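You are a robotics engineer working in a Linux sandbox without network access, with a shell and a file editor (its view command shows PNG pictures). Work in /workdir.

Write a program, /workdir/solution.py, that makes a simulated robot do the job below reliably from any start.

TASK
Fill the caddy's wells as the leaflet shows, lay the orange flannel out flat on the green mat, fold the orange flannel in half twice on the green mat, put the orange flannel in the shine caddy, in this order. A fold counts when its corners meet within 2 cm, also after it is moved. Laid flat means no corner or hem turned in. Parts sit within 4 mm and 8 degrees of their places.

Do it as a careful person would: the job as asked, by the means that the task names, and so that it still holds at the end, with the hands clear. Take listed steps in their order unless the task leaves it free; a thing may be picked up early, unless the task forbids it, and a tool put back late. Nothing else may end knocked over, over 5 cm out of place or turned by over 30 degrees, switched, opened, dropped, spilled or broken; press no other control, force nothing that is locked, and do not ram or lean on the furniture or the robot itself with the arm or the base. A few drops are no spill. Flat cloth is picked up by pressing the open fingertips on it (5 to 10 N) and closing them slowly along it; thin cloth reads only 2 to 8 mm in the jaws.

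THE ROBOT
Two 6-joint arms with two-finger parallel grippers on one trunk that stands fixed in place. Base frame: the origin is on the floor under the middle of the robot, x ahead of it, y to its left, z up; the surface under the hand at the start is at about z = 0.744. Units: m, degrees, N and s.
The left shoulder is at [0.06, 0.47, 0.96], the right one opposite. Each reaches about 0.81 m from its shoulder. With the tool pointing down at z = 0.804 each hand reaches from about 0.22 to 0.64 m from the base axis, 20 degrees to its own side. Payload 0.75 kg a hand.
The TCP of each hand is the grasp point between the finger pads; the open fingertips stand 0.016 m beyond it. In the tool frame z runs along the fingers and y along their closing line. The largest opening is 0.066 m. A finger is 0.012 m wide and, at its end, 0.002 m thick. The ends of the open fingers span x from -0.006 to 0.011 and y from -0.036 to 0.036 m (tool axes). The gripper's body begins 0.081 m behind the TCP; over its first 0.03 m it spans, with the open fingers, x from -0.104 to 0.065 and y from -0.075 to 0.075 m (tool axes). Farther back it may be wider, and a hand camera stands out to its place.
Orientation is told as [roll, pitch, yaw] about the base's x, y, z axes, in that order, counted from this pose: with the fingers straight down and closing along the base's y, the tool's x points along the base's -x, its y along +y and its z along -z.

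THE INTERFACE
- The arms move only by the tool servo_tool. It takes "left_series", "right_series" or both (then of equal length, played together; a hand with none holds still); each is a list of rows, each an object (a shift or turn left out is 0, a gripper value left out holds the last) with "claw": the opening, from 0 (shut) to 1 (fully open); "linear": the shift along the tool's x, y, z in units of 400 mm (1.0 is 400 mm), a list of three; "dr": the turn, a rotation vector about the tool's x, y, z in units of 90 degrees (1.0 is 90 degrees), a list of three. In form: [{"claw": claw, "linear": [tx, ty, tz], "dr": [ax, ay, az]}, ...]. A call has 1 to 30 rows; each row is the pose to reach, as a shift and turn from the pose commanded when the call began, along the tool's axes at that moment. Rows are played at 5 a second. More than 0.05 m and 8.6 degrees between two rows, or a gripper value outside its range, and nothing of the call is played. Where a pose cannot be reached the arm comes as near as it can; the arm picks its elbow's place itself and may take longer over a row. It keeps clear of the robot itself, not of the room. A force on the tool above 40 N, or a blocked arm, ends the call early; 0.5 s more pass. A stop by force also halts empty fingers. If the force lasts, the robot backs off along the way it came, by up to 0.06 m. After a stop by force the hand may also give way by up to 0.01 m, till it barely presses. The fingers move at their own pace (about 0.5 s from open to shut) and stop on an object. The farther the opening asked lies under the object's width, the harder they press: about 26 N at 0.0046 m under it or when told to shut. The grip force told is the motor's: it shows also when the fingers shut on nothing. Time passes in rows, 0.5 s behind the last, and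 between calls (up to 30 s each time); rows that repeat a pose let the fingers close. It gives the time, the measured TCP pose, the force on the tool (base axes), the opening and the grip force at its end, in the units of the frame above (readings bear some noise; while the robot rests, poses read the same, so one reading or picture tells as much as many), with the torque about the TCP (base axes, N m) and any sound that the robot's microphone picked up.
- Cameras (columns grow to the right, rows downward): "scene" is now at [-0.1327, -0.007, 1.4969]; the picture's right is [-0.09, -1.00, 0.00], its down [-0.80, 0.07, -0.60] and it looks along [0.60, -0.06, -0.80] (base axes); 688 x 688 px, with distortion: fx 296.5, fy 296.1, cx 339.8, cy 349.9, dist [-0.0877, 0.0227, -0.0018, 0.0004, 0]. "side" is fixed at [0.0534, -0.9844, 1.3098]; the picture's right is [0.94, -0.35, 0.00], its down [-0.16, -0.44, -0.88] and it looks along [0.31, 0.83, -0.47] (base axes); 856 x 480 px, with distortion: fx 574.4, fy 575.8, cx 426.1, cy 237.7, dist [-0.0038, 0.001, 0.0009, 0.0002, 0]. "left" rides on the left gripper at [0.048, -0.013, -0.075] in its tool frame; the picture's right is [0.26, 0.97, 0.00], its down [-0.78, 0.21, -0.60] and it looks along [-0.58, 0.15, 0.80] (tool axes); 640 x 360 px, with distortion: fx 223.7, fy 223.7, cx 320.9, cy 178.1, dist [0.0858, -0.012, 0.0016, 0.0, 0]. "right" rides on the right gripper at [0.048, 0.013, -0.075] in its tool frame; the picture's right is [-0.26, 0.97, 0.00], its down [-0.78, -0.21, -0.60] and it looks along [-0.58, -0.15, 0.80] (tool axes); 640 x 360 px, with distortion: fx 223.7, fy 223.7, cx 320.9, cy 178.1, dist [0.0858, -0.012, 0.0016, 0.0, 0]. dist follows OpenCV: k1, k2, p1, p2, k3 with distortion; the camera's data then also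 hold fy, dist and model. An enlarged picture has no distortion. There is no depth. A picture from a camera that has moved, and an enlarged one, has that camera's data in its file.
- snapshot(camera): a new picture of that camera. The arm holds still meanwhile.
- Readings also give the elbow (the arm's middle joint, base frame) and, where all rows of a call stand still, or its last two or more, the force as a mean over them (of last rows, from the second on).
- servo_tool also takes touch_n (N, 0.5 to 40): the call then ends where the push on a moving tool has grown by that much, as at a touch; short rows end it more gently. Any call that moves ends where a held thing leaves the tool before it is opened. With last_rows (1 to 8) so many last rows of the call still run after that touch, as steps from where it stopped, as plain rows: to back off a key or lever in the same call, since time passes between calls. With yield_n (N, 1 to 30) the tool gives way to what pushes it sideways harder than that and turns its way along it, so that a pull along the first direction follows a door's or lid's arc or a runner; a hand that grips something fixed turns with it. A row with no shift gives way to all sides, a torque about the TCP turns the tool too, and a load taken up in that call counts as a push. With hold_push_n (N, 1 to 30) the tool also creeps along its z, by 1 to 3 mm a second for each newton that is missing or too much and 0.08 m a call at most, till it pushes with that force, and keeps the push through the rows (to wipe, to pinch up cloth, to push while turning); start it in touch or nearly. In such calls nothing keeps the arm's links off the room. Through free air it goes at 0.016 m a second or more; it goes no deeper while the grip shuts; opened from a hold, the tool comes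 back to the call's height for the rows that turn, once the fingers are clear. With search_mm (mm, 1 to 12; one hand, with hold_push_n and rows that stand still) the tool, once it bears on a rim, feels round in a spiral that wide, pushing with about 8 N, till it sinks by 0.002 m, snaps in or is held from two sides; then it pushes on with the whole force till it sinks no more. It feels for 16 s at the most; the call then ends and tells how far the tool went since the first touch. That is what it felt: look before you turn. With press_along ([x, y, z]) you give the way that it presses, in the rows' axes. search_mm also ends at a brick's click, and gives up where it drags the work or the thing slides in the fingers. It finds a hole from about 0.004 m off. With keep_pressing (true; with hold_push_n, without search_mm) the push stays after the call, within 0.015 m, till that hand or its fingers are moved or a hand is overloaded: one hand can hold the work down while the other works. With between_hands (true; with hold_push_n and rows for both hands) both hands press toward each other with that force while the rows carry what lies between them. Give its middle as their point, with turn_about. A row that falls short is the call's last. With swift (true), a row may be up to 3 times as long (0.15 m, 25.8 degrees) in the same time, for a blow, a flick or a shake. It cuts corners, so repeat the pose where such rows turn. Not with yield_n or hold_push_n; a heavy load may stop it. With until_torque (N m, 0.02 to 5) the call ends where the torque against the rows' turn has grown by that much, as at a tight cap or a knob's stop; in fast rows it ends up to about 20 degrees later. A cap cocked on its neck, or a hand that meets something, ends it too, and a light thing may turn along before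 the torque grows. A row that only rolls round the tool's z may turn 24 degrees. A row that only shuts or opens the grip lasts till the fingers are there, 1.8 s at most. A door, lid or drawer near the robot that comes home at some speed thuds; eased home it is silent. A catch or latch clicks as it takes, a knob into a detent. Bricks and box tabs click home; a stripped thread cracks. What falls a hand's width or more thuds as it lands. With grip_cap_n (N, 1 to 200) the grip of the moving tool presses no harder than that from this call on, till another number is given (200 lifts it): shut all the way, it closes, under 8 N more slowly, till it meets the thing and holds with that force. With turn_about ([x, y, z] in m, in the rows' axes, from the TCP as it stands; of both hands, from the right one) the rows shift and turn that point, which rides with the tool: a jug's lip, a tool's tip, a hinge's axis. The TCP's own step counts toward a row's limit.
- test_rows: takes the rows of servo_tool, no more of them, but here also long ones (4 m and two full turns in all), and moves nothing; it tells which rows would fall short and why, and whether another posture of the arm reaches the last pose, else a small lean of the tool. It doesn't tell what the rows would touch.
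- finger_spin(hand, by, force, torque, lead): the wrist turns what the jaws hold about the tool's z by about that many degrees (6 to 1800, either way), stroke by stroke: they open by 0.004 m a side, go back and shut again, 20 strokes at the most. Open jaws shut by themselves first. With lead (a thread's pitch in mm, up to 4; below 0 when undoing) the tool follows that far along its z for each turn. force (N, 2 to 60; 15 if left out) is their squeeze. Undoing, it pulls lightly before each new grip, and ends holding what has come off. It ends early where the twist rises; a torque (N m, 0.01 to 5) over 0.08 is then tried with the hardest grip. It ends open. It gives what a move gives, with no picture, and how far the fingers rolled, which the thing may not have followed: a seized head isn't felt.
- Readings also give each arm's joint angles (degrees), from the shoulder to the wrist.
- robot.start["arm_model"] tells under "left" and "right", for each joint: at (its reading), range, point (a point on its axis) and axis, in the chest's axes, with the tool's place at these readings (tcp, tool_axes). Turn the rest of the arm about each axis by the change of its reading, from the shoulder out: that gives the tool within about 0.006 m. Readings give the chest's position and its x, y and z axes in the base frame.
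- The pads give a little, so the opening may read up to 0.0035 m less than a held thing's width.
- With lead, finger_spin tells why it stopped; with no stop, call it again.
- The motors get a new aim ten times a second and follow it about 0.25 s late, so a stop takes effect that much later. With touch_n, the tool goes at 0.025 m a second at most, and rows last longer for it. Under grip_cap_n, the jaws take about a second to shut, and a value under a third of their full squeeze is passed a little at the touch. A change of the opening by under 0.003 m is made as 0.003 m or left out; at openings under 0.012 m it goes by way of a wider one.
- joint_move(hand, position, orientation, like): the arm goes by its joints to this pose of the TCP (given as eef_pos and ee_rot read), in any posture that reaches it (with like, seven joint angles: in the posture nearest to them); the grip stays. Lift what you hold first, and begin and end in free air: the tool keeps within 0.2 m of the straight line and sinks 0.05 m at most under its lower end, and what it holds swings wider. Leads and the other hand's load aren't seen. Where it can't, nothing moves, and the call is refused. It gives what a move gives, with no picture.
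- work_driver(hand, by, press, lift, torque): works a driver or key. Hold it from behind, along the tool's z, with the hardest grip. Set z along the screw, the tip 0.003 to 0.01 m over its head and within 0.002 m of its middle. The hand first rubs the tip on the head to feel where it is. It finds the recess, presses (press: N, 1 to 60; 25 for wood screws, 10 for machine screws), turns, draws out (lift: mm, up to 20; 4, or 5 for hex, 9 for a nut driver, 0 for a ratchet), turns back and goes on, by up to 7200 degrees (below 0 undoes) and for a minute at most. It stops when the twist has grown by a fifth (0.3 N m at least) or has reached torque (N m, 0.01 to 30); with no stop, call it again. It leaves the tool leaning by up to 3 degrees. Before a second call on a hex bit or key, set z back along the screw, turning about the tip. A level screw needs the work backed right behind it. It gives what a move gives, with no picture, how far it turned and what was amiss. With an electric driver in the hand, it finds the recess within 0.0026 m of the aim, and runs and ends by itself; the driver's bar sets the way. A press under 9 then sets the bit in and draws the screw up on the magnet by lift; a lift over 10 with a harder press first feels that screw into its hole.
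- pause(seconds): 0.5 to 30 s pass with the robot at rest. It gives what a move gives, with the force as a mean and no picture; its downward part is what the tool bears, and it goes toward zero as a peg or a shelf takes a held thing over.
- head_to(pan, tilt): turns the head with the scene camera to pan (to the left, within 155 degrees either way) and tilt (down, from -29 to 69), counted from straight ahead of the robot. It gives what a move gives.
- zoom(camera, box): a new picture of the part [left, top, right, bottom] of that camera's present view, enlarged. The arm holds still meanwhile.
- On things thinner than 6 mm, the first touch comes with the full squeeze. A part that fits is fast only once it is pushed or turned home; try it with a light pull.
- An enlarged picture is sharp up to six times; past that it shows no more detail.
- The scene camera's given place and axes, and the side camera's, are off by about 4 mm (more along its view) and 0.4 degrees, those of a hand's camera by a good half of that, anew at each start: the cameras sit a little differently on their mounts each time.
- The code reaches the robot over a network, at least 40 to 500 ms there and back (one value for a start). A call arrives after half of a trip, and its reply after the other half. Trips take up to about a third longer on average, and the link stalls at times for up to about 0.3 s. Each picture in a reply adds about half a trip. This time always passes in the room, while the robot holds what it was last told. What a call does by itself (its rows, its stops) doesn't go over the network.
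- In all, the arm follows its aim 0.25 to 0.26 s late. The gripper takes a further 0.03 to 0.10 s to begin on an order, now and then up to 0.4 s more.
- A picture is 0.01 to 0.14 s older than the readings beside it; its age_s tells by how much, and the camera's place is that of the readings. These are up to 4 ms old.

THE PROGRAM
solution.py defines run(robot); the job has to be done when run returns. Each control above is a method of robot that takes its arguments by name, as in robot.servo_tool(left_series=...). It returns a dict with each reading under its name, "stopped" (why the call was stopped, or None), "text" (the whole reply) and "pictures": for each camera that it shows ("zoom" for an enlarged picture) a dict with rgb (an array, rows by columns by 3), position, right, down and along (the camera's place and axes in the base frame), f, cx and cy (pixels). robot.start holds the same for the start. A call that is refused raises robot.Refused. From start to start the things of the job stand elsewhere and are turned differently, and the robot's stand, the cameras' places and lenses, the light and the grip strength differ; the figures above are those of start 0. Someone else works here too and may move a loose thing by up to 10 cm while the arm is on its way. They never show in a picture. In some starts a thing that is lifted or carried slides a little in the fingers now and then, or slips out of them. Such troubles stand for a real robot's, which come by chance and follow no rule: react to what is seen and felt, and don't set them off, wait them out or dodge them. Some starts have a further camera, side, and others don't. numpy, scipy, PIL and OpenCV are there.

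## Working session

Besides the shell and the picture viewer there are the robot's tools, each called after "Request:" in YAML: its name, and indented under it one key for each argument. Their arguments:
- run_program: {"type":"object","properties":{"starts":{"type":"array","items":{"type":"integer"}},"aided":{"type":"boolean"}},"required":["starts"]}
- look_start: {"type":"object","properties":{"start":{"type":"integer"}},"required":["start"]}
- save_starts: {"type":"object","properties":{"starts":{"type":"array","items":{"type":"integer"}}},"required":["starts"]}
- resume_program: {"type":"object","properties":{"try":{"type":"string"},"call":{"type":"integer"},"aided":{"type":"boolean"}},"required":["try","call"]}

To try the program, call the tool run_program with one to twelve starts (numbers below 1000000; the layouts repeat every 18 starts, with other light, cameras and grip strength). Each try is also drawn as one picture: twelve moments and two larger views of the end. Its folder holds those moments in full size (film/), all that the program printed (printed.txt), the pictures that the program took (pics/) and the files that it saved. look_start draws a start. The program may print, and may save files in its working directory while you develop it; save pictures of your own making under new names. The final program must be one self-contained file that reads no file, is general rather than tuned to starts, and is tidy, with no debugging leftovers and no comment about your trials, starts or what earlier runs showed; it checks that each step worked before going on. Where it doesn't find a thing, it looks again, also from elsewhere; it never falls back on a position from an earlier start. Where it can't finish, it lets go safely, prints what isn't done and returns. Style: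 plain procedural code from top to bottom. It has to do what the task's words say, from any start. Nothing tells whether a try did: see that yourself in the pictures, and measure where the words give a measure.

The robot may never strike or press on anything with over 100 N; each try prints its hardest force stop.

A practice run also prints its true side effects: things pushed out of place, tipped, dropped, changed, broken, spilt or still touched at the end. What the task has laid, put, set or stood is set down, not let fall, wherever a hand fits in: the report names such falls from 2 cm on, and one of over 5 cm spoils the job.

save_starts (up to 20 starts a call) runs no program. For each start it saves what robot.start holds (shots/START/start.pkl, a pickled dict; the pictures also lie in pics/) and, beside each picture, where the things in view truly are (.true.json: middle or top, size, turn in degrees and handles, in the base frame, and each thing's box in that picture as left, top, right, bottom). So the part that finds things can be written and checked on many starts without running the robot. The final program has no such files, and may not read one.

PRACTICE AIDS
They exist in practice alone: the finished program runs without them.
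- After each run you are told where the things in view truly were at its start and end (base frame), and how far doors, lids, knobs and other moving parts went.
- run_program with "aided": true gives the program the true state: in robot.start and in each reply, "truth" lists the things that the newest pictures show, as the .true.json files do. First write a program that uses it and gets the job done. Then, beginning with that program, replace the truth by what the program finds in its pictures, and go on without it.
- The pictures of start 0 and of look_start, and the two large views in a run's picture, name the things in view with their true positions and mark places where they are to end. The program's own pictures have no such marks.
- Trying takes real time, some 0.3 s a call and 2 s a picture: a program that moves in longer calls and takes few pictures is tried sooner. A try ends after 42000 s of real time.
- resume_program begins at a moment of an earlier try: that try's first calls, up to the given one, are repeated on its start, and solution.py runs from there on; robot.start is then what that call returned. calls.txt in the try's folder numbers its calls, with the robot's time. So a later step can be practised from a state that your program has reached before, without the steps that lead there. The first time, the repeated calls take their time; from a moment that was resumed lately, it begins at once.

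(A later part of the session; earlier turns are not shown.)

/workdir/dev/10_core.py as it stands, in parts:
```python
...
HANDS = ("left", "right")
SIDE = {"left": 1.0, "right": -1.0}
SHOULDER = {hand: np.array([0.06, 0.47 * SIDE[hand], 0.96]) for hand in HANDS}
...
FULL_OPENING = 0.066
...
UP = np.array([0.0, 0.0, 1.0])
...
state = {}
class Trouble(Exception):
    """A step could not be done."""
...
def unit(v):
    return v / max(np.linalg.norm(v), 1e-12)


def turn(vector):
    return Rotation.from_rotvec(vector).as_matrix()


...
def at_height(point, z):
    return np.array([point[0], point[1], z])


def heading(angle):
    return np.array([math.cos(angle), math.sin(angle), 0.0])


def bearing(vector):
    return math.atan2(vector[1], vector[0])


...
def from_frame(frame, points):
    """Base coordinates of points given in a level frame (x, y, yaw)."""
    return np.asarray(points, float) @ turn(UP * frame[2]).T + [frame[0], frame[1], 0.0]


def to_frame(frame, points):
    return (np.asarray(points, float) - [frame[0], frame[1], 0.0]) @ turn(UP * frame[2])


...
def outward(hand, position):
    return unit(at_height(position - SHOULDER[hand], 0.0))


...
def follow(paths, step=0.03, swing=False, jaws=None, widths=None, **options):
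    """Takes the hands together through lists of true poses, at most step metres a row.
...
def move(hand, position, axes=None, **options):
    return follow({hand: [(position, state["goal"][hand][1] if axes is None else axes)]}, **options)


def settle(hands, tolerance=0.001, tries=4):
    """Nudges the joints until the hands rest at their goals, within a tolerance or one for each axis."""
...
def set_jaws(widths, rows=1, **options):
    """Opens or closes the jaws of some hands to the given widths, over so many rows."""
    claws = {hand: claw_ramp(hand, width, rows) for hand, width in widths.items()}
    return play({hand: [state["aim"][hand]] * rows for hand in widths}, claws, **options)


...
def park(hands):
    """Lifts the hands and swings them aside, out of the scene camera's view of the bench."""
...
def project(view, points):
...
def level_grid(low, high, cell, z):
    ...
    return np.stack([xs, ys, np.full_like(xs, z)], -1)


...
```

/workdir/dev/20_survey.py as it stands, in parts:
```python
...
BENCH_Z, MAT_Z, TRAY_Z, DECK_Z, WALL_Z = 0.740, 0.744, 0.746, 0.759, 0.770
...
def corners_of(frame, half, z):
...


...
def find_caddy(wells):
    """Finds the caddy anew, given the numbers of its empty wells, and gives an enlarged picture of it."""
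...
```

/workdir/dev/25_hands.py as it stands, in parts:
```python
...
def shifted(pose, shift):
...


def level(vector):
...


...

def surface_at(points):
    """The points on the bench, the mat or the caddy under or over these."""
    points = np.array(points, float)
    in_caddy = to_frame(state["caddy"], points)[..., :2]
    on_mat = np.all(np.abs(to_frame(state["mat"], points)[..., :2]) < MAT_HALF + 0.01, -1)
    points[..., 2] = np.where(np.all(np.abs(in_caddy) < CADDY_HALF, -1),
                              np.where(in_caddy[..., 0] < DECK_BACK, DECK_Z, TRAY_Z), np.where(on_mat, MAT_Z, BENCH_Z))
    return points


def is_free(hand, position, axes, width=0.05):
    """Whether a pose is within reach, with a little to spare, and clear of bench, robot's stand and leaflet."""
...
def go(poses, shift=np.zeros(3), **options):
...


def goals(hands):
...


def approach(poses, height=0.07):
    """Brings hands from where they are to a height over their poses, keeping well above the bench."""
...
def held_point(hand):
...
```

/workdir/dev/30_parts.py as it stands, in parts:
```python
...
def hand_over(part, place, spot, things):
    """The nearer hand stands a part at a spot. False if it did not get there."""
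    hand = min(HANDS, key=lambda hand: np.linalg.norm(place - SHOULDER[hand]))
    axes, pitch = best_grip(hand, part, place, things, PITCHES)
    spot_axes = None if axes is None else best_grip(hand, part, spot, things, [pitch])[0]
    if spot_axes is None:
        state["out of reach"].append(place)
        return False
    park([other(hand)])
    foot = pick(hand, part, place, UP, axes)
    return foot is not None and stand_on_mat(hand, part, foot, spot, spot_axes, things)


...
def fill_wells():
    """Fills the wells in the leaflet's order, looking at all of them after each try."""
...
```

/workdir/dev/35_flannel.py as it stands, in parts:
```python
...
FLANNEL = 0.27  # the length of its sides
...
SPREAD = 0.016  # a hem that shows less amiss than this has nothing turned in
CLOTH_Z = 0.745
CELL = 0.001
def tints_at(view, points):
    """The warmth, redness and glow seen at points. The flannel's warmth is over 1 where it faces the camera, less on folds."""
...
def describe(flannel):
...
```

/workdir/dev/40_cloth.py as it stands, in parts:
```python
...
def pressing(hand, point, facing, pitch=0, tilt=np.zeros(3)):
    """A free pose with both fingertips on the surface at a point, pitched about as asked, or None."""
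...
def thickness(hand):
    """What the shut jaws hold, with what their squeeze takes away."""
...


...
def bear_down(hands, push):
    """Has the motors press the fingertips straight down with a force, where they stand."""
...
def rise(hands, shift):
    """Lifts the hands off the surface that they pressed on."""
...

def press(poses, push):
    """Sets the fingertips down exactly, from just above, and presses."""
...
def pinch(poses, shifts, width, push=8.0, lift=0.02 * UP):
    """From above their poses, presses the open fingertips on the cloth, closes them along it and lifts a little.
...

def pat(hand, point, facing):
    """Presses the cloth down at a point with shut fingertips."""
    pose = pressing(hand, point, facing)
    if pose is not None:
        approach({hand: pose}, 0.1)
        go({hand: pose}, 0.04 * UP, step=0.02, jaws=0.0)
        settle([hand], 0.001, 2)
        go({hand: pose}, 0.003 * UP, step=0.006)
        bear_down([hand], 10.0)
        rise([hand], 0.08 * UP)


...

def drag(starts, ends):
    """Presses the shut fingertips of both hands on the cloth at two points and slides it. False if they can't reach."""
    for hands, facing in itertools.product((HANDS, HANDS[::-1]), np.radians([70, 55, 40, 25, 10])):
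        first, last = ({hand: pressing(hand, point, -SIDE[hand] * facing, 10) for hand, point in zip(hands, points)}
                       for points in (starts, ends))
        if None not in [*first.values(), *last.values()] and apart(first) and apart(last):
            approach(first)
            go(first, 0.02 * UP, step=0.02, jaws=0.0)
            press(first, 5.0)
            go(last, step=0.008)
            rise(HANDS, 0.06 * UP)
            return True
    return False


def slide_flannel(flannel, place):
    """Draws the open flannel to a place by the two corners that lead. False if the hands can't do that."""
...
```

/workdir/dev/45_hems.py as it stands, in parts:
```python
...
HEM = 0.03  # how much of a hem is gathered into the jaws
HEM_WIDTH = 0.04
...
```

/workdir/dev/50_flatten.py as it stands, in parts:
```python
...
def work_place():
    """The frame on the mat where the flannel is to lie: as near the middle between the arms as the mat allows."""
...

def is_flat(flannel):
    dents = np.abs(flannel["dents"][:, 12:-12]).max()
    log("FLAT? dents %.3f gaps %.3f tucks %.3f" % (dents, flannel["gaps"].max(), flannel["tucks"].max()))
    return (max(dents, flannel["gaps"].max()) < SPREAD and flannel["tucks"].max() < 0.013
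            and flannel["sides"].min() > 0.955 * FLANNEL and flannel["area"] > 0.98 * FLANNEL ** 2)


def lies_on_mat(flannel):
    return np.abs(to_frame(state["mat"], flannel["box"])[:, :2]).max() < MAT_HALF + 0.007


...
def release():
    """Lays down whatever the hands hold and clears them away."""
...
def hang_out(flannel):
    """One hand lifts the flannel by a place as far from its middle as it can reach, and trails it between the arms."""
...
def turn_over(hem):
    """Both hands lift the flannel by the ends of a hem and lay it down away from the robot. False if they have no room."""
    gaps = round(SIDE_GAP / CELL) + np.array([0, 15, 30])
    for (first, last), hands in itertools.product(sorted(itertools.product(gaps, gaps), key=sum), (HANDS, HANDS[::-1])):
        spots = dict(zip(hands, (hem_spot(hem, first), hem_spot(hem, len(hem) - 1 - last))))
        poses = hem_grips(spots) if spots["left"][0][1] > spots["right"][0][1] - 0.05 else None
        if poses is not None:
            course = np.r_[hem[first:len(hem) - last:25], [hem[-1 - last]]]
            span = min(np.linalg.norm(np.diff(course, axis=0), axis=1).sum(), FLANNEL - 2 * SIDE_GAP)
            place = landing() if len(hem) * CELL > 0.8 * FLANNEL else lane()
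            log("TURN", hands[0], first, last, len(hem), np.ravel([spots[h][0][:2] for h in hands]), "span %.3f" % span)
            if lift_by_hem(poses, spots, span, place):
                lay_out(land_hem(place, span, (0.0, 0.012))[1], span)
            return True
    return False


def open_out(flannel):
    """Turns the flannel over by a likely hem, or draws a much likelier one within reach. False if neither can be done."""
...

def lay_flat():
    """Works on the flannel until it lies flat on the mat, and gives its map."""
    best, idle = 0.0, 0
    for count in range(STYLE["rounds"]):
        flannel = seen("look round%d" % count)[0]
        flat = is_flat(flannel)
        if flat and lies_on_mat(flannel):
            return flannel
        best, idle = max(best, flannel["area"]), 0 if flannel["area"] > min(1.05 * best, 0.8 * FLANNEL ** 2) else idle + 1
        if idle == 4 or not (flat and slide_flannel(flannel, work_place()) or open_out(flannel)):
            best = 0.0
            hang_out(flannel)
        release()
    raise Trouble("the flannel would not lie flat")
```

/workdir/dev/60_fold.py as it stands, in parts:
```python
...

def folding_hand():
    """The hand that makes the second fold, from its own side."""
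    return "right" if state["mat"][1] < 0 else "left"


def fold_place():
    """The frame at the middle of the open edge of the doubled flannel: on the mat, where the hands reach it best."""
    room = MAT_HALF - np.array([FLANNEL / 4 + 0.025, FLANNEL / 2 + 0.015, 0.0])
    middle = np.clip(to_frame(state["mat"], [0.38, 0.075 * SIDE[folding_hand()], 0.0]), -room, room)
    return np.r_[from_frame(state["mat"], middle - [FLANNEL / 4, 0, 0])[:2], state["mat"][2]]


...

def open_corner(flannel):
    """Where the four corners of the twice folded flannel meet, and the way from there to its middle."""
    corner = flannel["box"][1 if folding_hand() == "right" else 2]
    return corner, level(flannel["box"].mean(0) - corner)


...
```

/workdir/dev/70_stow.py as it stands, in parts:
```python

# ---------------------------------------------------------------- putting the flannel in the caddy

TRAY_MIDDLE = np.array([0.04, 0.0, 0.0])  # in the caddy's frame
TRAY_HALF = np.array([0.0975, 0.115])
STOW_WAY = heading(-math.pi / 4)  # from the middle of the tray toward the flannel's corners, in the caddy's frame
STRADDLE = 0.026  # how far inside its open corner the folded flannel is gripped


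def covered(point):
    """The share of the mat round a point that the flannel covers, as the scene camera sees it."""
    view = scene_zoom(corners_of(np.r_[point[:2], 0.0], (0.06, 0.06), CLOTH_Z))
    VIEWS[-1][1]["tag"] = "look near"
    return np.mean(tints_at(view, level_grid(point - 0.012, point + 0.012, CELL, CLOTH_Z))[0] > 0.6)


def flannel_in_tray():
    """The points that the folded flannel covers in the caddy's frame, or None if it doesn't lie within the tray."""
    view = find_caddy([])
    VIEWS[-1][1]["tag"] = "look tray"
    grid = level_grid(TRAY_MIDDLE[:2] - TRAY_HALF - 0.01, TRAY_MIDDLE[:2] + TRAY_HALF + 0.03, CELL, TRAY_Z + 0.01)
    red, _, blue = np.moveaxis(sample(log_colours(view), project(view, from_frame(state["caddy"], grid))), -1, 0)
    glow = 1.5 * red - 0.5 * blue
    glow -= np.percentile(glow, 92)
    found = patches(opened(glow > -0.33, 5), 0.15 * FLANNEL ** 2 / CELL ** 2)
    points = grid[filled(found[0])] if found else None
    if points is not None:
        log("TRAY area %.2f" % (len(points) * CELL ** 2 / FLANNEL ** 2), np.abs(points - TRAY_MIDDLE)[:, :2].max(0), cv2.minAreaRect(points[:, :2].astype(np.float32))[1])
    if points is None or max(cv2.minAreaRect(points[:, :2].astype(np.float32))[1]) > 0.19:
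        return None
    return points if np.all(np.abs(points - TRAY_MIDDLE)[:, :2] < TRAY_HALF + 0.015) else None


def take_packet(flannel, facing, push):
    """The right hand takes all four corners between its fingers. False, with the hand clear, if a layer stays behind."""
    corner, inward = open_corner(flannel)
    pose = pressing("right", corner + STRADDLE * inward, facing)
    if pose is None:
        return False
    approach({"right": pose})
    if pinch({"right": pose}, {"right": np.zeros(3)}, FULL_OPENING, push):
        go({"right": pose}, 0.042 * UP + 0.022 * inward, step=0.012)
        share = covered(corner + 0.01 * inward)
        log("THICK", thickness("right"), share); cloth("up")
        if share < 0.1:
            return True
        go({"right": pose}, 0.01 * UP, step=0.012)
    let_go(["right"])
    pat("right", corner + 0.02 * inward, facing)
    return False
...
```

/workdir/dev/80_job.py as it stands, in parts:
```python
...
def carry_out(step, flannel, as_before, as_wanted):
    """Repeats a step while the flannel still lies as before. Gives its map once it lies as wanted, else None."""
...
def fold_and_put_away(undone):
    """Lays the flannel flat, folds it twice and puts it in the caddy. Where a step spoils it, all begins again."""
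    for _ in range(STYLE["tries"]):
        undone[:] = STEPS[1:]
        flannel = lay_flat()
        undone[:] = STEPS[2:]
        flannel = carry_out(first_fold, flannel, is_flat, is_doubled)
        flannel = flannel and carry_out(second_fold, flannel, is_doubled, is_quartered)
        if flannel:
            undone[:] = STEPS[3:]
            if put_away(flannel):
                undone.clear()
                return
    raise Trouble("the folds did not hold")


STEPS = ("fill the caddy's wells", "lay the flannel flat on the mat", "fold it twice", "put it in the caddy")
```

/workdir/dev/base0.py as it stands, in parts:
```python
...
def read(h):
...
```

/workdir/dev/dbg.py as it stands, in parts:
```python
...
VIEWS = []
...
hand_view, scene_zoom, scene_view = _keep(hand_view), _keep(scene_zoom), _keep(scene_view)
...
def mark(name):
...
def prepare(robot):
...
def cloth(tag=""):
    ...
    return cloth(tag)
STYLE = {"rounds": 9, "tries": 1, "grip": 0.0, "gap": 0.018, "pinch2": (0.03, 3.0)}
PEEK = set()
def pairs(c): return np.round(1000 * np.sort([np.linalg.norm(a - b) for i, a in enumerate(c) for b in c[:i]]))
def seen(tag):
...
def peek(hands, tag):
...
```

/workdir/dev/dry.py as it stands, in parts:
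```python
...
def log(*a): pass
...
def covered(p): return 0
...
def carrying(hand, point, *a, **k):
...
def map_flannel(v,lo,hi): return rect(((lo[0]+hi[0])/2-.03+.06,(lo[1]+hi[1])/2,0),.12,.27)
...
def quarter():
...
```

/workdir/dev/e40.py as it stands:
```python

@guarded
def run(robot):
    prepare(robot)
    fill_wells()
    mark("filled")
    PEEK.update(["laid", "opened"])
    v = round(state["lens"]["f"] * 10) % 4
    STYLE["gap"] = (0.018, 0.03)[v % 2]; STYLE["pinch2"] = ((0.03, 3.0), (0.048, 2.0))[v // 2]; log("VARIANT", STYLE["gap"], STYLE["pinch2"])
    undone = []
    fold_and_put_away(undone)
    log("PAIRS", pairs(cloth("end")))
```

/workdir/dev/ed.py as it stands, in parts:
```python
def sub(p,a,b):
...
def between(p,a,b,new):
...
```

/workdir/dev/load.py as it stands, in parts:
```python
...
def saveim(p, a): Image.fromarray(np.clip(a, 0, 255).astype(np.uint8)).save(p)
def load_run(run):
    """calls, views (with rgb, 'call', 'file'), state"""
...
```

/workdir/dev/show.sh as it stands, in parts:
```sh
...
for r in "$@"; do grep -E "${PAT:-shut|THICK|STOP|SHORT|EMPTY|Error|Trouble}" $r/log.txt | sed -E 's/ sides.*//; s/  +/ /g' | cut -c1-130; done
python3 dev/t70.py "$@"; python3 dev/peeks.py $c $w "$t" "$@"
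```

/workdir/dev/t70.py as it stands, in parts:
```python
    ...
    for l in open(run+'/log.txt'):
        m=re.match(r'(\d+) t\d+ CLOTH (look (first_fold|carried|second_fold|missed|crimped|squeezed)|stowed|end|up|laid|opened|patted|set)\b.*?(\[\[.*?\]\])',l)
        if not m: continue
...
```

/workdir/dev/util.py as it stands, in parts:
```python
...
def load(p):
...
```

```bash
cd /workdir && grep -E "CLOTH|TRAY|THICK" runs/086_start3/log.txt | cut -c1-200; python3 - <<'E'
import pickle
C,V,S=pickle.load(open('runs/086_start3/log.pkl','rb'))
print(S['caddy'],S['mat'])
E
python3 dev/peeks.py 3 420 "look laid,look tray" runs/086_start3; cat dev/peeks.py; cat dev/dry.py | head -80
```

```text
364 t516 THICK 0.0037
365 t516 CLOTH laid 0.25 [[0.3, 0.047, 0.745], [0.304, 0.044, 0.76], [0.303, 0.04, 0.761], [0.308, 0.045, 0.745]] top 0.77 sides [0.0082 0.0158 0.0042 0.0175]
367 t522 CLOTH laid 0.23 [[0.457, -0.181, 0.745], [0.459, -0.188, 0.759], [0.455, -0.191, 0.76], [0.462, -0.187, 0.745]] top 0.805 sides [0.0078 0.0158 0.0051 0.017 ]
369 t524 CLOTH laid 0.23 [[0.461, -0.292, 0.787], [0.464, -0.298, 0.786], [0.459, -0.301, 0.788], [0.463, -0.293, 0.779]] top 0.805 sides [0.0083 0.0068 0.0062 0.0127]
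371 t527 CLOTH laid 0.26 [[0.458, -0.315, 0.75], [0.461, -0.323, 0.763], [0.456, -0.327, 0.763], [0.458, -0.318, 0.748]] top 0.763 sides [0.0036 0.0156 0.0064 0.0176]
376 t534 TRAY area 0.24 [0.1075 0.09  ] (0.14628185331821442, 0.14585177600383759)
376 t534 CLOTH stowed 0.27 [[0.458, -0.314, 0.75], [0.461, -0.322, 0.763], [0.456, -0.326, 0.763], [0.458, -0.317, 0.748]] top 0.763 sides [0.0036 0.0156 0.0064 0.0176]
[ 0.43813328 -0.40637843  0.00074782] [ 0.44819282 -0.08070816  0.00150091]
# peeks.py cols width tags(comma) run:from-to ... : montage of tagged views
exec(open('dev/load.py').read())
cols,w,tags=int(sys.argv[1]),int(sys.argv[2]),sys.argv[3].split(','); ims=[]
for a in sys.argv[4:]:
    run,_,rng=a.partition(':'); lo,hi=map(int,rng.split('-')) if rng else (0,1e9)
    calls,views,st=load_run(run)
    for v in views:
        n=int(os.path.basename(v['file']).split('_')[0])
        if lo<=n<=hi and v.get('tag','').startswith(tuple(tags)):
            im=v['rgb']; h=int(w*im.shape[0]/im.shape[1]); im=cv2.resize(im,(w,h),interpolation=cv2.INTER_AREA)
            cv2.putText(im,'%d:%d %s'%(num(run),n,v.get('tag','')),(2,12),0,.42,(255,255,0),1,cv2.LINE_AA); ims.append(im)
rows=[ims[i:i+cols] for i in range(0,len(ims),cols)]; out=[]
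for r in rows:
    h=max(i.shape[0] for i in r); row=np.zeros((h,w*cols,3),np.uint8)
    for j,i in enumerate(r): row[:i.shape[0],j*w:j*w+w]=i
    out.append(row)
saveim('pics/m.png',np.vstack(out))
# kinematic dry run of the cloth steps on all mats
exec(open('/workdir/dev/load.py').read())
exec([l for l in open('/workdir/dev/dbg.py') if l.startswith('STYLE')][0])
def log(*a): pass
def peek(*a): pass
def show(*a): pass
def mark(*a): pass
def cloth(*a): pass
def cloth_now(): return np.zeros((4,3))
TRACE=[]; W={h:0.066 for h in HANDS}; CLASH=[]
def play(aims, claws=None, **o):
    for h,p in aims.items():
        for pose in p: TRACE.append((h,joints_of(h,*pose),pose))
        state['aim'][h]=p[-1]
        if claws and h in claws: W[h]=max(claws[h][-1]*FULL_OPENING,0.003)
    CLASH.append(not apart(state['goal']))
    return {'stopped':None}
def hand_pose(h): return state['goal'][h]
def opening(h): return W[h]
def thickness(h): return 0.0036
def reset_aim(h): pass
def take_stock(h): pass
def covered(p): return 0
_carrying=carrying; SHORT=[]
def carrying(hand, point, *a, **k):
    p=_carrying(hand, point, *a, **k); SHORT.append(np.linalg.norm(p[0]+p[1]@FINGERTIP-point)); return p
def setup(n, seed=0):
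    t=truth_of(n); m=t['green mat']['top']; rng=np.random.default_rng(seed)
    state.update(mat=np.array([m[0],m[1],0.0]),caddy=np.array([m[0]-.01,m[1]-.325,0.0]),errors={h:np.r_[rng.normal(0,.03,6)*(seed>0),np.zeros(24)] for h in HANDS},trim={h:np.zeros(6) for h in HANDS},going={h:np.zeros(6) for h in HANDS},goal={},aim={},slant={h:0. for h in HANDS},push={h:0. for h in HANDS},astray=set())
    for h in HANDS:
        W[h]=0.066
        f=math.radians(35)*SIDE[h]; state['goal'][h]=state['aim'][h]=(at_height(SHOULDER[h]+.27*heading(f),1.06),tool_axes(f))
def report(tag):
    out=''
    for h in HANDS:
        q=np.degrees([x[1] for x in TRACE if x[0]==h])
        if len(q): out+=' %s q2<%3.0f q4 %4.0f..%3.0f q5 %3.0f..%3.0f q6 %4.0f..%3.0f j%3.0f x%.3f'%(h[0],q[:,1].max(),q[:,3].min(),q[:,3].max(),q[:,4].min(),q[:,4].max(),q[:,5].min(),q[:,5].max(),np.abs(np.diff(q,axis=0)).max(),min(x[2][0][0] for x in TRACE if x[0]==h))
    print(tag,out,'short %.0f'%(1000*max(SHORT,default=0)),'clash',sum(CLASH)); TRACE.clear(); SHORT.clear(); CLASH.clear()
def rect(frame,d,w):
    g=level_grid(np.array(frame[:2])-.22,np.array(frame[:2])+.22,CELL,CLOTH_Z); l=np.abs(to_frame(frame,g))
    return describe({'grid':g,'mask':(l[...,0]<d/2)&(l[...,1]<w/2),'stripes':1.0*(np.abs(l[...,0]-d/2+.064)<.002),'warmth':l[...,0]*0+1.3})
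def scene_zoom(r): return None
VIEWS=[[0,{}]]
def map_flannel(v,lo,hi): return rect(((lo[0]+hi[0])/2-.03+.06,(lo[1]+hi[1])/2,0),.12,.27)
_pr=pressing; PIT=[]
def pressing(hand,point,facing,pitch=0,*a):
    p=_pr(hand,point,facing,pitch,*a); PIT.append(None if p is None else round(np.degrees(attitude(p[1])[1])@heading(facing))); return p
def quarter():
    x,y,yaw=fold_place(); return rect((x+.0675,y-SIDE[folding_hand()]*.0675,yaw),.135,.135)
SEEN=[None]
def seen(tag): return SEEN[0],None
MATS=(0,1,5,14)
if __name__=='__main__':
  for name in sys.argv[2:]:
    for n in MATS:
        setup(n,int(sys.argv[1]))
        try:
            if name=='f1': first_fold(rect(work_place(),.27,.27))
            if name=='turn': print(turn_over(np.linspace([.36,.14+lane()[1],CLOTH_Z],[.34,-.1+lane()[1],CLOTH_Z],240)),end=' '); release()
            if name=='far': print(turn_over(np.linspace([.49,-.1,CLOTH_Z],[.5,.16,CLOTH_Z],260)),end=' '); release()
            if name=='side': print(turn_over(np.linspace([.51,.1,CLOTH_Z],[.3,.03,CLOTH_Z],230)),end=' '); release()
            if name=='side2': print(turn_over(np.linspace([.3,-.03,CLOTH_Z],[.51,0,CLOTH_Z],230)),end=' '); release()
            if name=='draw': print(draw(np.linspace([.46,.38,CLOTH_Z],[.58,.2,CLOTH_Z],220)),end=' '); release()
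            if name=='hang': hang_out(rect((.45,.1,.3),.15,.2)); release()
            if name=='slide': print(slide_flannel(rect(work_place()-[.025,0,0],.27,.27),work_place()),end=' ')
            if name=='f2': x,y,yaw=fold_place(); SEEN[0]=quarter(); second_fold(rect((x+.0675,y,yaw),.135,.27))
            if name=='stow': stow(quarter(),11)
            park(HANDS)
        except Exception as e:
            import traceback; print('ERR',traceback.format_exc()[-300:])
        report('%s %2d %s'%(name,n,PIT[-4:])); PIT.clear()
```

View /workdir/pics/m.png

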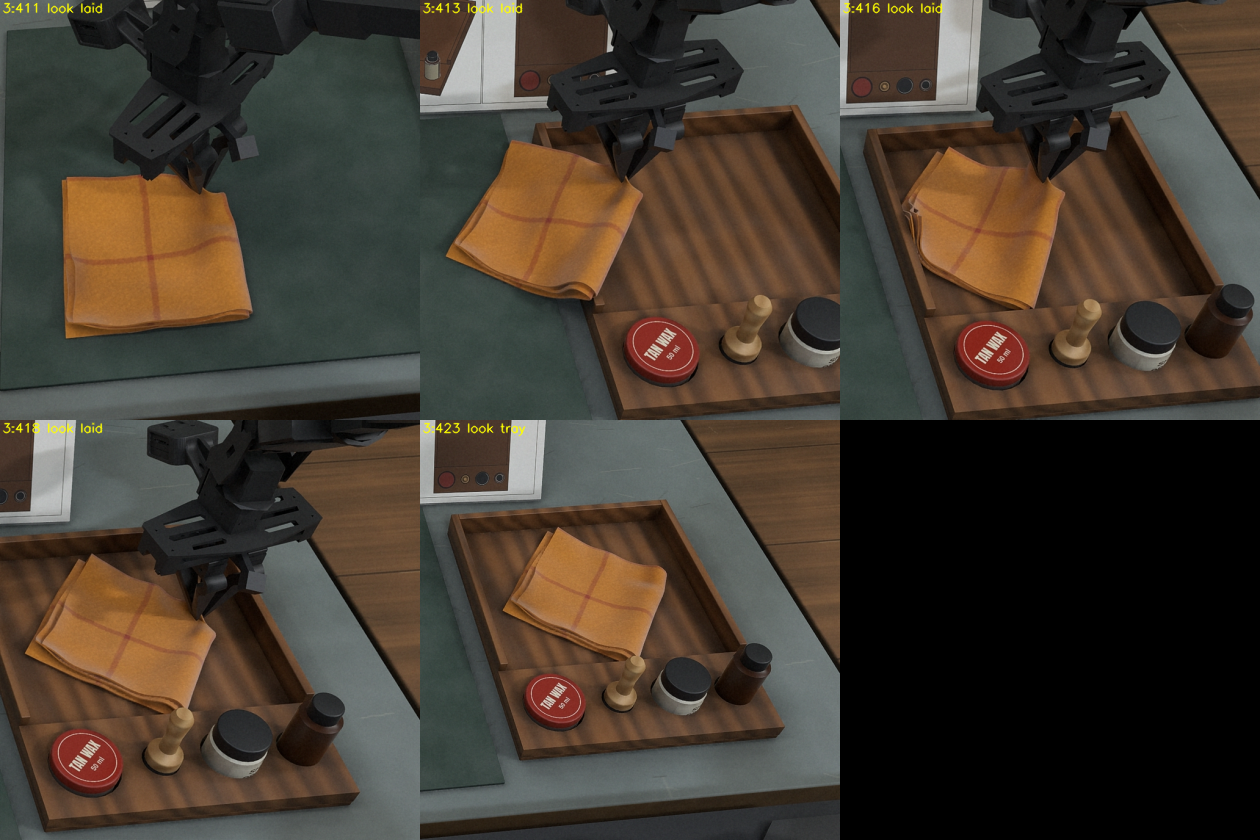

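```bash
cd /workdir && cat dev/load.py dev/ed.py && cat > dev/t72.py <<'E'
# the ordinary flannel map on tray pictures
exec(open('dev/load.py').read())
ims=[]
for run in sys.argv[1:]:
    calls,views,st=load_run(run)
    vs=[v for v in views if v.get('tag','')=='look tray']
    if not vs: continue
    v=vs[-1]; state.update(st)
    c=from_frame(state['caddy'],TRAY_MIDDLE)
    f=map_flannel(v,c-.16,c+.16)
    if f is None: print(run,'none'); continue
    f=describe(f); loc=to_frame(state['caddy'],f['outline'])-TRAY_MIDDLE
    print(run,'A %.2f'%(f['area']/FLANNEL**2),np.round(f['sides']*1000),np.round(f['gaps']*1000),np.round(1000*loc.min(0)[:2]),np.round(1000*loc.max(0)[:2]))
    im=v['rgb'].copy(); cv2.polylines(im,[project(v,f['outline']).astype(np.int32)],True,(0,255,255),1)
    ims.append(cv2.resize(im,(330,330),interpolation=cv2.INTER_AREA))
while len(ims)%4: ims.append(ims[0]*0)
saveim('pics/m.png',np.vstack([np.hstack(ims[i:i+4]) for i in range(0,len(ims),4)]))
E
python3 dev/t72.py runs/075* runs/076* runs/08[2-6]*
```

```text
import glob, pickle, json, os, sys
for _f in sorted(glob.glob('/workdir/dev/[1-8][0-9]_*.py')): exec(compile(open(_f).read(), _f, 'exec'))
from PIL import Image
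np.set_printoptions(precision=4, suppress=True, linewidth=220)
def saveim(p, a): Image.fromarray(np.clip(a, 0, 255).astype(np.uint8)).save(p)
def load_run(run):
    """calls, views (with rgb, 'call', 'file'), state"""
    calls, views, st = pickle.load(open(run + '/log.pkl', 'rb'))
    fs = [f for f in sorted(glob.glob(run + '/pics/*.png'), key=lambda f: int(os.path.basename(f).split('_')[0])) if not os.path.basename(f).startswith('000')]
    out = []; fs = fs[len(fs) - len(views):]
    for (k, v), f in zip(views, fs):
        v = dict(v); v['rgb'] = np.array(Image.open(f).convert('RGB')); v['call'] = k; v['file'] = f; v.pop('colours', None); out.append(v)
    assert len(fs) == len(views), (len(fs), len(views))
    return calls, out, st
def truth_of(start):
    return {t['name']: t for t in json.load(open(f'/workdir/shots/{start % 18}/pics/000_scene.true.json'))['things']}
def num(run): return int(run.rstrip('/').split('start')[-1])
def tool_view(v):
    return placed(v, v['mount'][0], v['mount'][1])
def replay_aims(calls):
    """commanded pose per hand after each call (valid while no stops)"""
    aim={}; out=[]
    for name,args,rep in calls:
        if name=='joint_move':
            aim[args['hand']]=(np.array(args['position']),Rotation.from_euler('xyz',args['orientation'],degrees=True).as_matrix()@FINGERS_DOWN)
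        if name=='servo_tool':
            for h in HANDS:
                if h+'_series' in args and h in aim:
                    r=args[h+'_series'][-1]; p,R=aim[h]
                    aim[h]=(p+R@np.array(r.get('linear',[0,0,0]))*.4, R@turn(np.array(r.get('dr',[0,0,0]))*math.pi/2))
                    if rep['stopped'] or 'hold_push_n' in args: aim.pop(h)
        out.append(dict(aim))
    return out
def rep_pose(rep,h):
    return np.array(rep[h+'_eef_pos']),Rotation.from_euler('xyz',rep[h+'_ee_rot'],degrees=True).as_matrix()@FINGERS_DOWN
def jac(h,q):
    p,R=pose_of(h,q); J=np.zeros((6,6))
    for i in range(6):
        p2,R2=pose_of(h,q+np.eye(6)[i]*1e-5); J[:3,i]=(p2-p)/1e-5; J[3:,i]=turn_between(R,R2)/1e-5
    return J
def sub(p,a,b):
    s=open(p).read(); assert a in s,(p,a); open(p,'w').write(s.replace(a,b))
def between(p,a,b,new):
    s=open(p).read(); i=s.index(a); j=s.index(b,i) if b else len(s); open(p,'w').write(s[:i]+new+s[j:])
runs/075_start16 A 0.22 [ 80. 118. 170. 131.] [ 7. 19. 11.  1.] [-43. -71.] [105.  80.]
runs/076_start11 A 0.22 [126. 141. 138. 105.] [ 1. 14.  1. 10.] [-75. -85.] [81. 64.]
runs/076_start12 A 0.20 [ 55. 110. 211. 289.] [  0.   0. 101.   2.] [-82. -66.] [ 98. 128.]
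runs/076_start28 A 0.24 [128. 174. 143. 100.] [ 7. 20. 10.  7.] [-62. -95.] [97. 56.]
runs/076_start3 A 0.20 [ 98. 140. 147.  96.] [ 1. 33.  2.  3.] [-67. -87.] [96. 51.]
runs/076_start35 A 0.20 [108. 195. 159.  63.] [ 3. 46.  4.  0.] [-65. -79.] [92. 56.]
runs/076_start5 A 0.26 [138. 132. 138. 134.] [ 1.  4. 16.  2.] [-58. -82.] [90. 77.]
runs/082_start3 A 0.29 [136. 163. 152. 137.] [ 2. 21.  4.  0.] [-81. -78.] [84. 77.]
runs/083_start3 A 0.29 [137. 157. 151. 141.] [ 4. 12. 12.  2.] [-90. -80.] [77. 73.]
runs/084_start3 A 0.27 [127. 144. 141. 142.] [3. 4. 6. 1.] [-84. -97.] [107. 101.]
runs/085_start3 A 0.26 [140. 156. 135. 121.] [10.  9.  0.  4.] [-89. -84.] [ 92. 105.]
runs/086_start3 A 0.27 [139. 142. 136. 139.] [7. 2. 3. 2.] [-103.  -97.] [98. 93.]
```

View /workdir/pics/m.png

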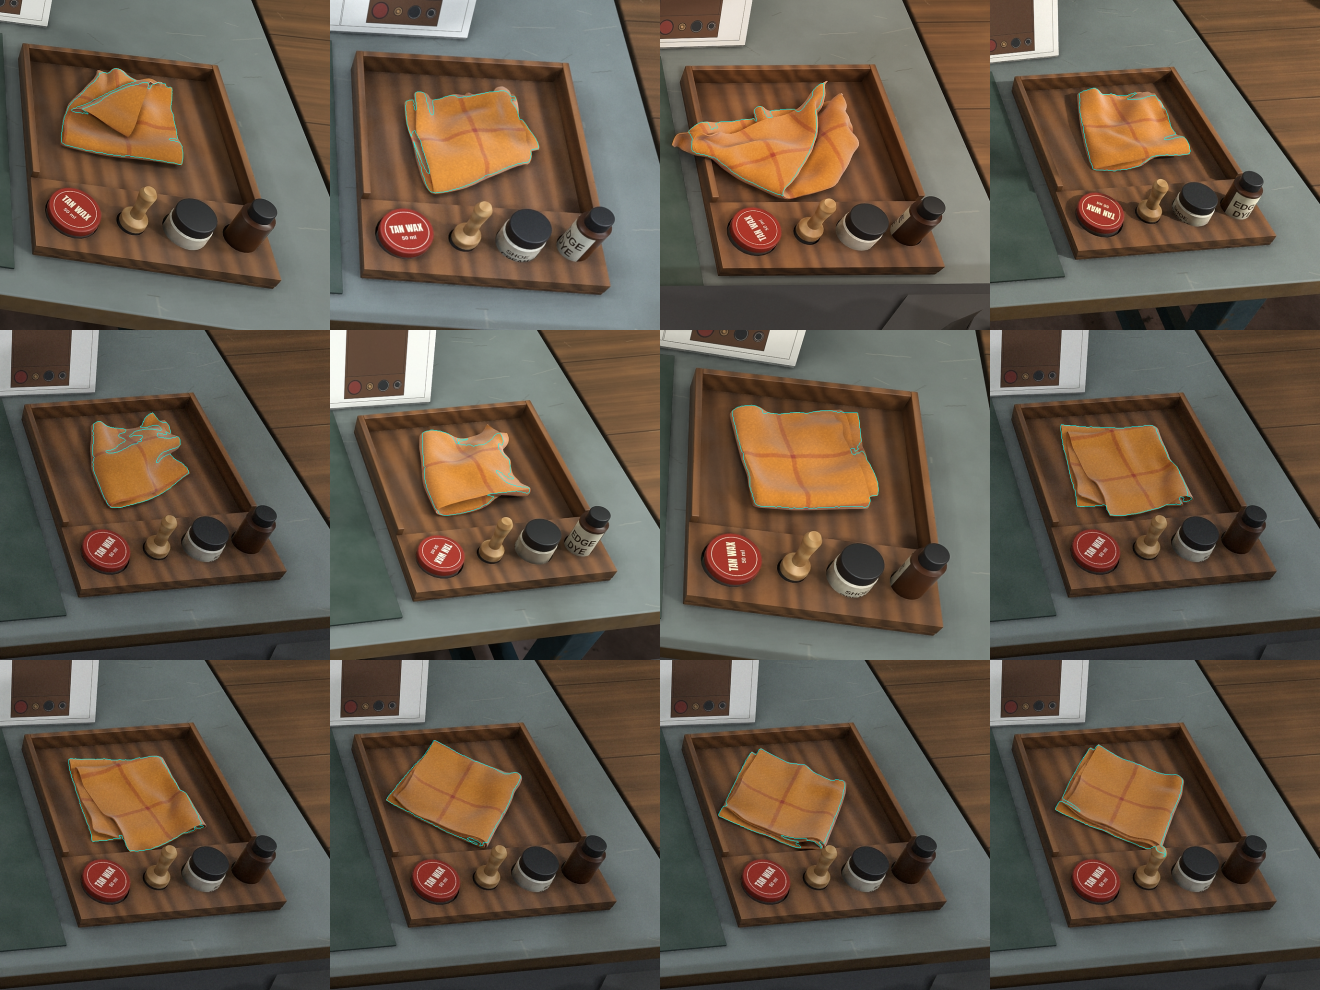

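```bash
cd /workdir && cp dev/60_fold.py dev/old_fold11.py && cp dev/70_stow.py dev/old_stow.py && python3 - <<'E'
exec(open('dev/ed.py').read())
p='dev/60_fold.py'
between(p,'def folding_hand','def fold_place','')
sub(p,'[0.38, 0.075 * SIDE[folding_hand()], 0.0]','[0.38, -0.075, 0.0]')
between(p,'def open_corner',None,'''def covered(point):
    """The share of the mat round a point that the flannel covers, as the scene camera sees it."""
    view = scene_zoom(corners_of(np.r_[point[:2], 0.0], (0.06, 0.06), CLOTH_Z))
    VIEWS[-1][1]["tag"] = "look near"
    return np.mean(tints_at(view, level_grid(point - 0.012, point + 0.012, CELL, CLOTH_Z))[0] > 0.6)


def second_fold(flannel):
    """The right hand pinches both layers of the right hem, near the open corner, and carries it onto the left one."""
    beside, target, corner, closed = flannel["box"]
    start, end = corner + 0.04 * unit(closed - corner), target + 0.04 * unit(beside - target)
    way, facing, spring = level(end - start), bearing(closed - corner), HEM_WIDTH / 2
    pose = pressing("right", start + (HEM - spring) * way, facing, 0, 3.0 * way)
    if pose is None:
        raise Trouble("the flannel's hem is out of reach")

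    def over(share, height, beyond=0.0):
        point = (1 - share) * (start + HEM * way) + share * (end - (HEM + 0.005) * way) + beyond * way
        return carrying("right", at_height(point, MAT_Z + height), facing)

    approach({"right": pose})
    if not pinch({"right": pose}, {"right": (spring + 0.001) * way}, HEM_WIDTH, 10.0, 0.02 * UP + 0.015 * way):
        return
    move("right", *over(0.25, 0.068), step=0.015)
    share = covered(corner + 0.02 * heading(facing) + 0.03 * way)
    log("THICK %.4f covered %.2f" % (thickness("right"), share)); cloth("lifted")
    if share > 0.3:  # the lower layer stayed behind
        follow({"right": [over(0.1, 0.035), over(0.0, 0.014, -0.012)]}, step=0.015)
        move("right", *over(0.0, 0.014, -0.012 - spring), step=0.004, jaws=HEM_WIDTH)
    else:
        follow({"right": [over(0.45, 0.095), over(0.6, 0.09), over(0.8, 0.062), over(0.95, 0.032), over(1.0, 0.018)]}, step=0.015)
        settle(["right"], 0.001, 2)
        move("right", *over(1.0, 0.012))
        peek(["right"], "laid")
        move("right", *over(1.0, 0.012, spring), step=0.004, jaws=HEM_WIDTH)
        peek(["right"], "opened")
        follow({"right": [over(1.0, 0.012, spring + 0.02), over(1.0, 0.012, spring + 0.04)]}, step=0.007)
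    go(goals(["right"]), 0.065 * UP, step=0.02)


def is_quartered(flannel):
    return flannel["gaps"].max() < 0.018 and np.abs(flannel["sides"] - FLANNEL / 2 - 0.005).max() < 0.02


def closed_corner(flannel):
    """The number of the corner where both folds meet. It lies far right, and to the right once it has been drawn."""
    return np.argmax(flannel["box"] @ heading(-1.17))


def press_corners(flannel):
    """Pats down the place where the four corners of the twice folded flannel meet, and looks at it again."""
    corner = flannel["box"][closed_corner(flannel) - 2]
    pat(corner + 0.018 * level(flannel["box"].mean(0) - corner))
    park(HANDS)
    return seen("look patted")[0]
''')
open('dev/70_stow.py','w').write('''

# ---------------------------------------------------------------- putting the flannel in the caddy

TRAY_MIDDLE = np.array([0.04, 0.0, 0.0])  # in the caddy's frame
TRAY_HALF = np.array([0.0975, 0.115])
# The way of the closed corner over the tray's left wall: left of the tray's middle, height over its floor, and turn.
STOW_PATH = ((0.2, 0.023, -0.2), (0.15, 0.05, -0.4), (0.08, 0.05, -0.6), (0.0, 0.05, -0.6), (-0.05, 0.03, -0.6),
             (-0.07, 0.008, -0.6))


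def stow(flannel):
    """The right hand pinches the closed corner, which keeps the layers together, and draws the flannel into the tray."""
    find_caddy([])
    corner = flannel["box"][closed_corner(flannel)]
    inward = level(flannel["box"].mean(0) - corner)
    pose = pressing("right", corner + 0.017 * inward, bearing(np.cross(inward, UP)), 0, 3.0 * inward)
    if pose is None:
        raise Trouble("the folded flannel is out of reach")
    approach({"right": pose})
    if not pinch({"right": pose}, {"right": 0.023 * inward}, 0.05, 9.0, 0.012 * UP):
        return
    log("THICK %.4f" % thickness("right")); cloth("up")
    start = to_frame(state["caddy"], held_point("right")) - TRAY_MIDDLE
    stages = [stage for stage in STOW_PATH[:-1] if stage[0] < start[1]] + [STOW_PATH[-1]]
    follow({"right": [carrying("right", from_frame(state["caddy"], TRAY_MIDDLE + [0.016, left, TRAY_Z + height]),
                               state["caddy"][2] + math.pi / 4 + angle) for left, height, angle in stages]}, step=0.012)
    cloth("laid")
    set_jaws({"right": 0.03}, 4)
    go(goals(["right"]), 0.09 * UP, step=0.015)


def is_stowed(flannel):
    inside = np.abs(to_frame(state["caddy"], flannel["box"]) - TRAY_MIDDLE)[:, :2] < TRAY_HALF + (0.025, 0.008)
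    return is_quartered(flannel) and inside.all()
''')
p='dev/80_job.py'
between(p,'        flannel = flannel and carry_out(second_fold','    raise Trouble("the folds','''        flannel = flannel and carry_out(second_fold, flannel, is_doubled, is_quartered)
        if flannel:
            undone[:] = STEPS[3:]
            flannel = carry_out(stow, press_corners(flannel), is_quartered, is_stowed)
            if flannel and is_stowed(press_corners(flannel)):
                undone.clear()
                return
''')
p='dev/40_cloth.py'
between(p,'def pat(','def drag(','''def nearer_first(point):
    return sorted(HANDS, key=lambda hand: np.linalg.norm(point - SHOULDER[hand]))


def pat(point):
    """Presses the cloth down at a point with the shut fingertips of the nearer hand."""
    hand = nearer_first(point)[0]
    pose = pressing(hand, point, bearing(outward(hand, point)))
    if pose is not None:
        approach({hand: pose}, 0.1)
        go({hand: pose}, 0.04 * UP, step=0.02, jaws=0.0)
        settle([hand], 0.001, 2)
        go({hand: pose}, 0.003 * UP, step=0.006)
        bear_down([hand], 10.0)
        rise([hand], 0.08 * UP)


def smooth_corner(flannel):
    """One finger holds the flannel down while the other strokes outward over its worst corner. False if out of reach."""
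    corner, gap = flannel["box"][flannel["gaps"].argmax()], flannel["gaps"].max()
    way = level(corner - flannel["middle"])
    for pitch, hand in itertools.product((0, 14, 28), nearer_first(corner)):
        facing = bearing(way) + math.copysign(math.pi / 2, np.cross(way, outward(hand, corner))[2])
        last = pressing(hand, corner - max(0.036, 2 * gap - 0.012) * way, facing, pitch, 2.5 * way)
        first = last and shifted(last, -0.028 * way)
        if first and is_free(hand, *first):
            log("SMOOTH", hand, corner, gap)
            approach({hand: first})
            go({hand: first}, 0.03 * UP, step=0.02, jaws=FULL_OPENING - 0.056)
            press({hand: first}, 6.0)
            go({hand: last}, 0.001 * UP, step=0.003, jaws=FULL_OPENING)
            rise([hand], 0.07 * UP)
            return True
    return False


''')
p='dev/50_flatten.py'
between(p,'def is_flat','def lies_on_mat','''def is_spread(flannel):
    """Whether the flannel lies in one layer, with nothing turned in but perhaps the tips of its corners."""
    dents = np.abs(flannel["dents"][:, 20:-20]).max()
    log("FLAT? dents %.3f gaps %.3f tucks %.3f" % (dents, flannel["gaps"].max(), flannel["tucks"].max()))
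    return (dents < SPREAD and flannel["gaps"].max() < 0.045 and flannel["tucks"].max() < 0.013
            and flannel["sides"].min() > 0.955 * FLANNEL and flannel["area"] > 0.95 * FLANNEL ** 2)


def is_flat(flannel):
    return is_spread(flannel) and flannel["gaps"].max() < SPREAD and flannel["area"] > 0.98 * FLANNEL ** 2


''')
between(p,'def lay_flat',None,'''def lay_flat():
    """Works on the flannel until it lies flat on the mat, and gives its map."""
    best, idle, strokes = 0.0, 0, 0
    for count in range(STYLE["rounds"]):
        flannel = seen("look round%d" % count)[0]
        flat = is_flat(flannel)
        if flat and lies_on_mat(flannel):
            return flannel
        if is_spread(flannel) and flannel["gaps"].max() >= SPREAD and strokes < 3 and smooth_corner(flannel):
            strokes += 1
        else:
            idle = 0 if flannel["area"] > min(1.05 * best, 0.8 * FLANNEL ** 2) else idle + 1
            best, strokes = max(best, flannel["area"]), 0
            if idle == 4 or not (flat and slide_flannel(flannel, work_place()) or open_out(flannel)):
                best = 0.0
                hang_out(flannel)
        release()
    raise Trouble("the flannel would not lie flat")
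''')
sub('dev/45_hems.py','STYLE["gap"]','SIDE_GAP')
sub('dev/30_parts.py','''    hand = min(HANDS, key=lambda hand: np.linalg.norm(place - SHOULDER[hand]))''','''    hand = nearer_first(place)[0]''')
between('dev/40_cloth.py','def nearer_first','def pat(','')
sub('dev/25_hands.py','def surface_at','''def nearer_first(point):
    return sorted(HANDS, key=lambda hand: np.linalg.norm(point - SHOULDER[hand]))


def surface_at''')
sub('dev/dbg.py','STYLE = {"rounds": 9, "tries": 1, "grip": 0.0, "gap": 0.018, "pinch2": (0.03, 3.0)}','STYLE = {"rounds": 12, "tries": 1}')
sub('dev/dry.py','y-SIDE[folding_hand()]*.0675','y+.0675')
sub('dev/dry.py','stow(quarter(),11)','press_corners(quarter()); stow(quarter())')
sub('dev/dry.py','def covered(p): return 0','def covered(p): return 0\ndef find_caddy(w): pass')
sub('dev/dry.py','MATS=(0,1,5,14)','MATS=(0,1,5,14,16)')
sub('dev/t70.py','first_fold|carried','first_fold|patted|stow|carried')
open('dev/e40.py','w').write('''
@guarded
def run(robot):
    prepare(robot)
    fill_wells()
    mark("filled")
    PEEK.update(["laid", "opened"])
    undone = []
    fold_and_put_away(undone)
    log("PAIRS", pairs(cloth("end")))
''')
E
python3 dev/dry.py 0 f1 f2 stow; python3 dev/dry.py 3 f2 stow; cat dev/80_job.py | sed -n 15,40p
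```

```text
f1  0 [14, 14]  l q2< 72 q4  -17..  0 q5  40.. 94 q6   -0.. 60 j 11 x0.223 r q2< 58 q4   -0.. 28 q5  24.. 89 q6  -77..  0 j  9 x0.224 short 0 clash 0
f1  1 [14, 14]  l q2< 72 q4  -21..  0 q5  35.. 93 q6   -0.. 66 j  9 x0.251 r q2< 65 q4   -0.. 25 q5  28.. 89 q6  -77..  0 j 10 x0.251 short 0 clash 0
f1  5 [14, 14]  l q2< 66 q4  -21..  0 q5  28.. 89 q6   -0.. 67 j 10 x0.224 r q2< 73 q4   -0.. 16 q5  33.. 89 q6  -61..  0 j 11 x0.224 short 0 clash 0
f1 14 [14, 14]  l q2< 53 q4  -22..  0 q5  23.. 89 q6   -0.. 74 j 10 x0.224 r q2< 59 q4   -0.. 19 q5  28.. 89 q6  -66..  0 j 11 x0.224 short 0 clash 0
f1 16 [14, 14]  l q2< 72 q4  -18..  0 q5  34.. 90 q6   -0.. 65 j 13 x0.251 r q2< 72 q4   -0.. 18 q5  34.. 90 q6  -66..  0 j 12 x0.251 short 0 clash 0
f2  0 [0]  r q2< 71 q4   -0..  4 q5  36.. 89 q6   -0.. 61 j 11 x0.255 short 0 clash 0
f2  1 [0]  r q2< 72 q4   -0..  4 q5  39.. 89 q6   -0.. 59 j 11 x0.268 short 0 clash 0
f2  5 [0]  r q2< 74 q4   -0..  3 q5  20.. 89 q6   -0.. 66 j  8 x0.223 short 12 clash 0
f2 14 [0]  r q2< 74 q4   -0..  3 q5  20.. 89 q6   -0.. 66 j  8 x0.223 short 12 clash 0
f2 16 [0]  r q2< 73 q4   -0..  3 q5  34.. 89 q6   -0.. 62 j  9 x0.245 short 0 clash 0
stow  0 [0, 0]  l q2< 61 q4   -0..  0 q5  61.. 89 q6   -0..  0 j  8 x0.261 r q2< 62 q4   -0..  4 q5  40.. 89 q6  -20..  3 j  6 x0.278 short 0 clash 0
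stow  1 [0, 0]  l q2< 64 q4   -0..  0 q5  64.. 89 q6   -0..  0 j  9 x0.276 r q2< 67 q4   -0..  3 q5  54.. 89 q6  -18..  0 j  6 x0.278 short 0 clash 0
stow  5 [0, 18]  l q2< 43 q4   -0..  0 q5  43.. 89 q6   -0..  0 j  7 x0.278 r q2< 74 q4   -1..  1 q5  49.. 89 q6   -0.. 24 j  6 x0.278 short 0 clash 0
stow 14 [0, 18]  l q2< 43 q4   -0..  0 q5  43.. 89 q6   -0..  0 j  7 x0.278 r q2< 74 q4   -1..  0 q5  37.. 89 q6   -0.. 31 j  6 x0.278 short 0 clash 0
stow 16 [0, 12]  l q2< 51 q4   -0..  0 q5  51.. 89 q6   -0..  0 j  6 x0.278 r q2< 73 q4   -0..  3 q5  55.. 89 q6   -0.. 16 j  7 x0.278 short 0 clash 0
f2  0 [0]  r q2< 72 q4   -6.. -2 q5  35.. 89 q6    0.. 62 j 11 x0.249 short 0 clash 0
f2  1 [0]  r q2< 73 q4   -6.. -2 q5  38.. 89 q6    0.. 59 j 11 x0.263 short 0 clash 0
f2  5 [0]  r q2< 73 q4   -6.. -3 q5  25.. 89 q6    0.. 66 j  8 x0.220 short 23 clash 0
f2 14 [0]  r q2< 73 q4   -6.. -3 q5  25.. 89 q6    0.. 66 j  8 x0.220 short 23 clash 0
f2 16 [0]  r q2< 73 q4   -6.. -3 q5  34.. 89 q6    0.. 63 j  9 x0.239 short 0 clash 0
stow  0 [0, 0]  l q2< 65 q4    1..  1 q5  62.. 90 q6   -0..  0 j  8 x0.244 r q2< 63 q4   -6.. -2 q5  40.. 89 q6  -19..  4 j  6 x0.273 short 0 clash 0
stow  1 [0, 0]  l q2< 68 q4    1..  1 q5  64.. 90 q6   -0..  0 j  9 x0.260 r q2< 67 q4   -6.. -2 q5  54.. 89 q6  -17..  1 j  6 x0.273 short 0 clash 0
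stow  5 [0, 18]  l q2< 48 q4    1..  1 q5  44.. 90 q6   -0..  0 j  7 x0.291 r q2< 74 q4   -6.. -3 q5  49.. 89 q6    0.. 24 j  6 x0.273 short 0 clash 0
stow 14 [0, 18]  l q2< 48 q4    1..  1 q5  44.. 90 q6   -0..  0 j  7 x0.291 r q2< 74 q4   -6.. -3 q5  37.. 89 q6    0.. 31 j  6 x0.273 short 0 clash 0
stow 16 [0, 12]  l q2< 55 q4    1..  1 q5  52.. 90 q6   -0..  0 j  6 x0.291 r q2< 73 q4   -6.. -3 q5  54.. 89 q6    0.. 17 j  7 x0.273 short 0 clash 0
    return None


def fold_and_put_away(undone):
    """Lays the flannel flat, folds it twice and puts it in the caddy. Where a step spoils it, all begins again."""
    for _ in range(STYLE["tries"]):
        undone[:] = STEPS[1:]
        flannel = lay_flat()
        undone[:] = STEPS[2:]
        flannel = carry_out(first_fold, flannel, is_flat, is_doubled)
        flannel = flannel and carry_out(second_fold, flannel, is_doubled, is_quartered)
        if flannel:
            undone[:] = STEPS[3:]
            flannel = carry_out(stow, press_corners(flannel), is_quartered, is_stowed)
            if flannel and is_stowed(press_corners(flannel)):
                undone.clear()
                return
    raise Trouble("the folds did not hold")


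STEPS = ("fill the caddy's wells", "lay the flannel flat on the mat", "fold it twice", "put it in the caddy")
```

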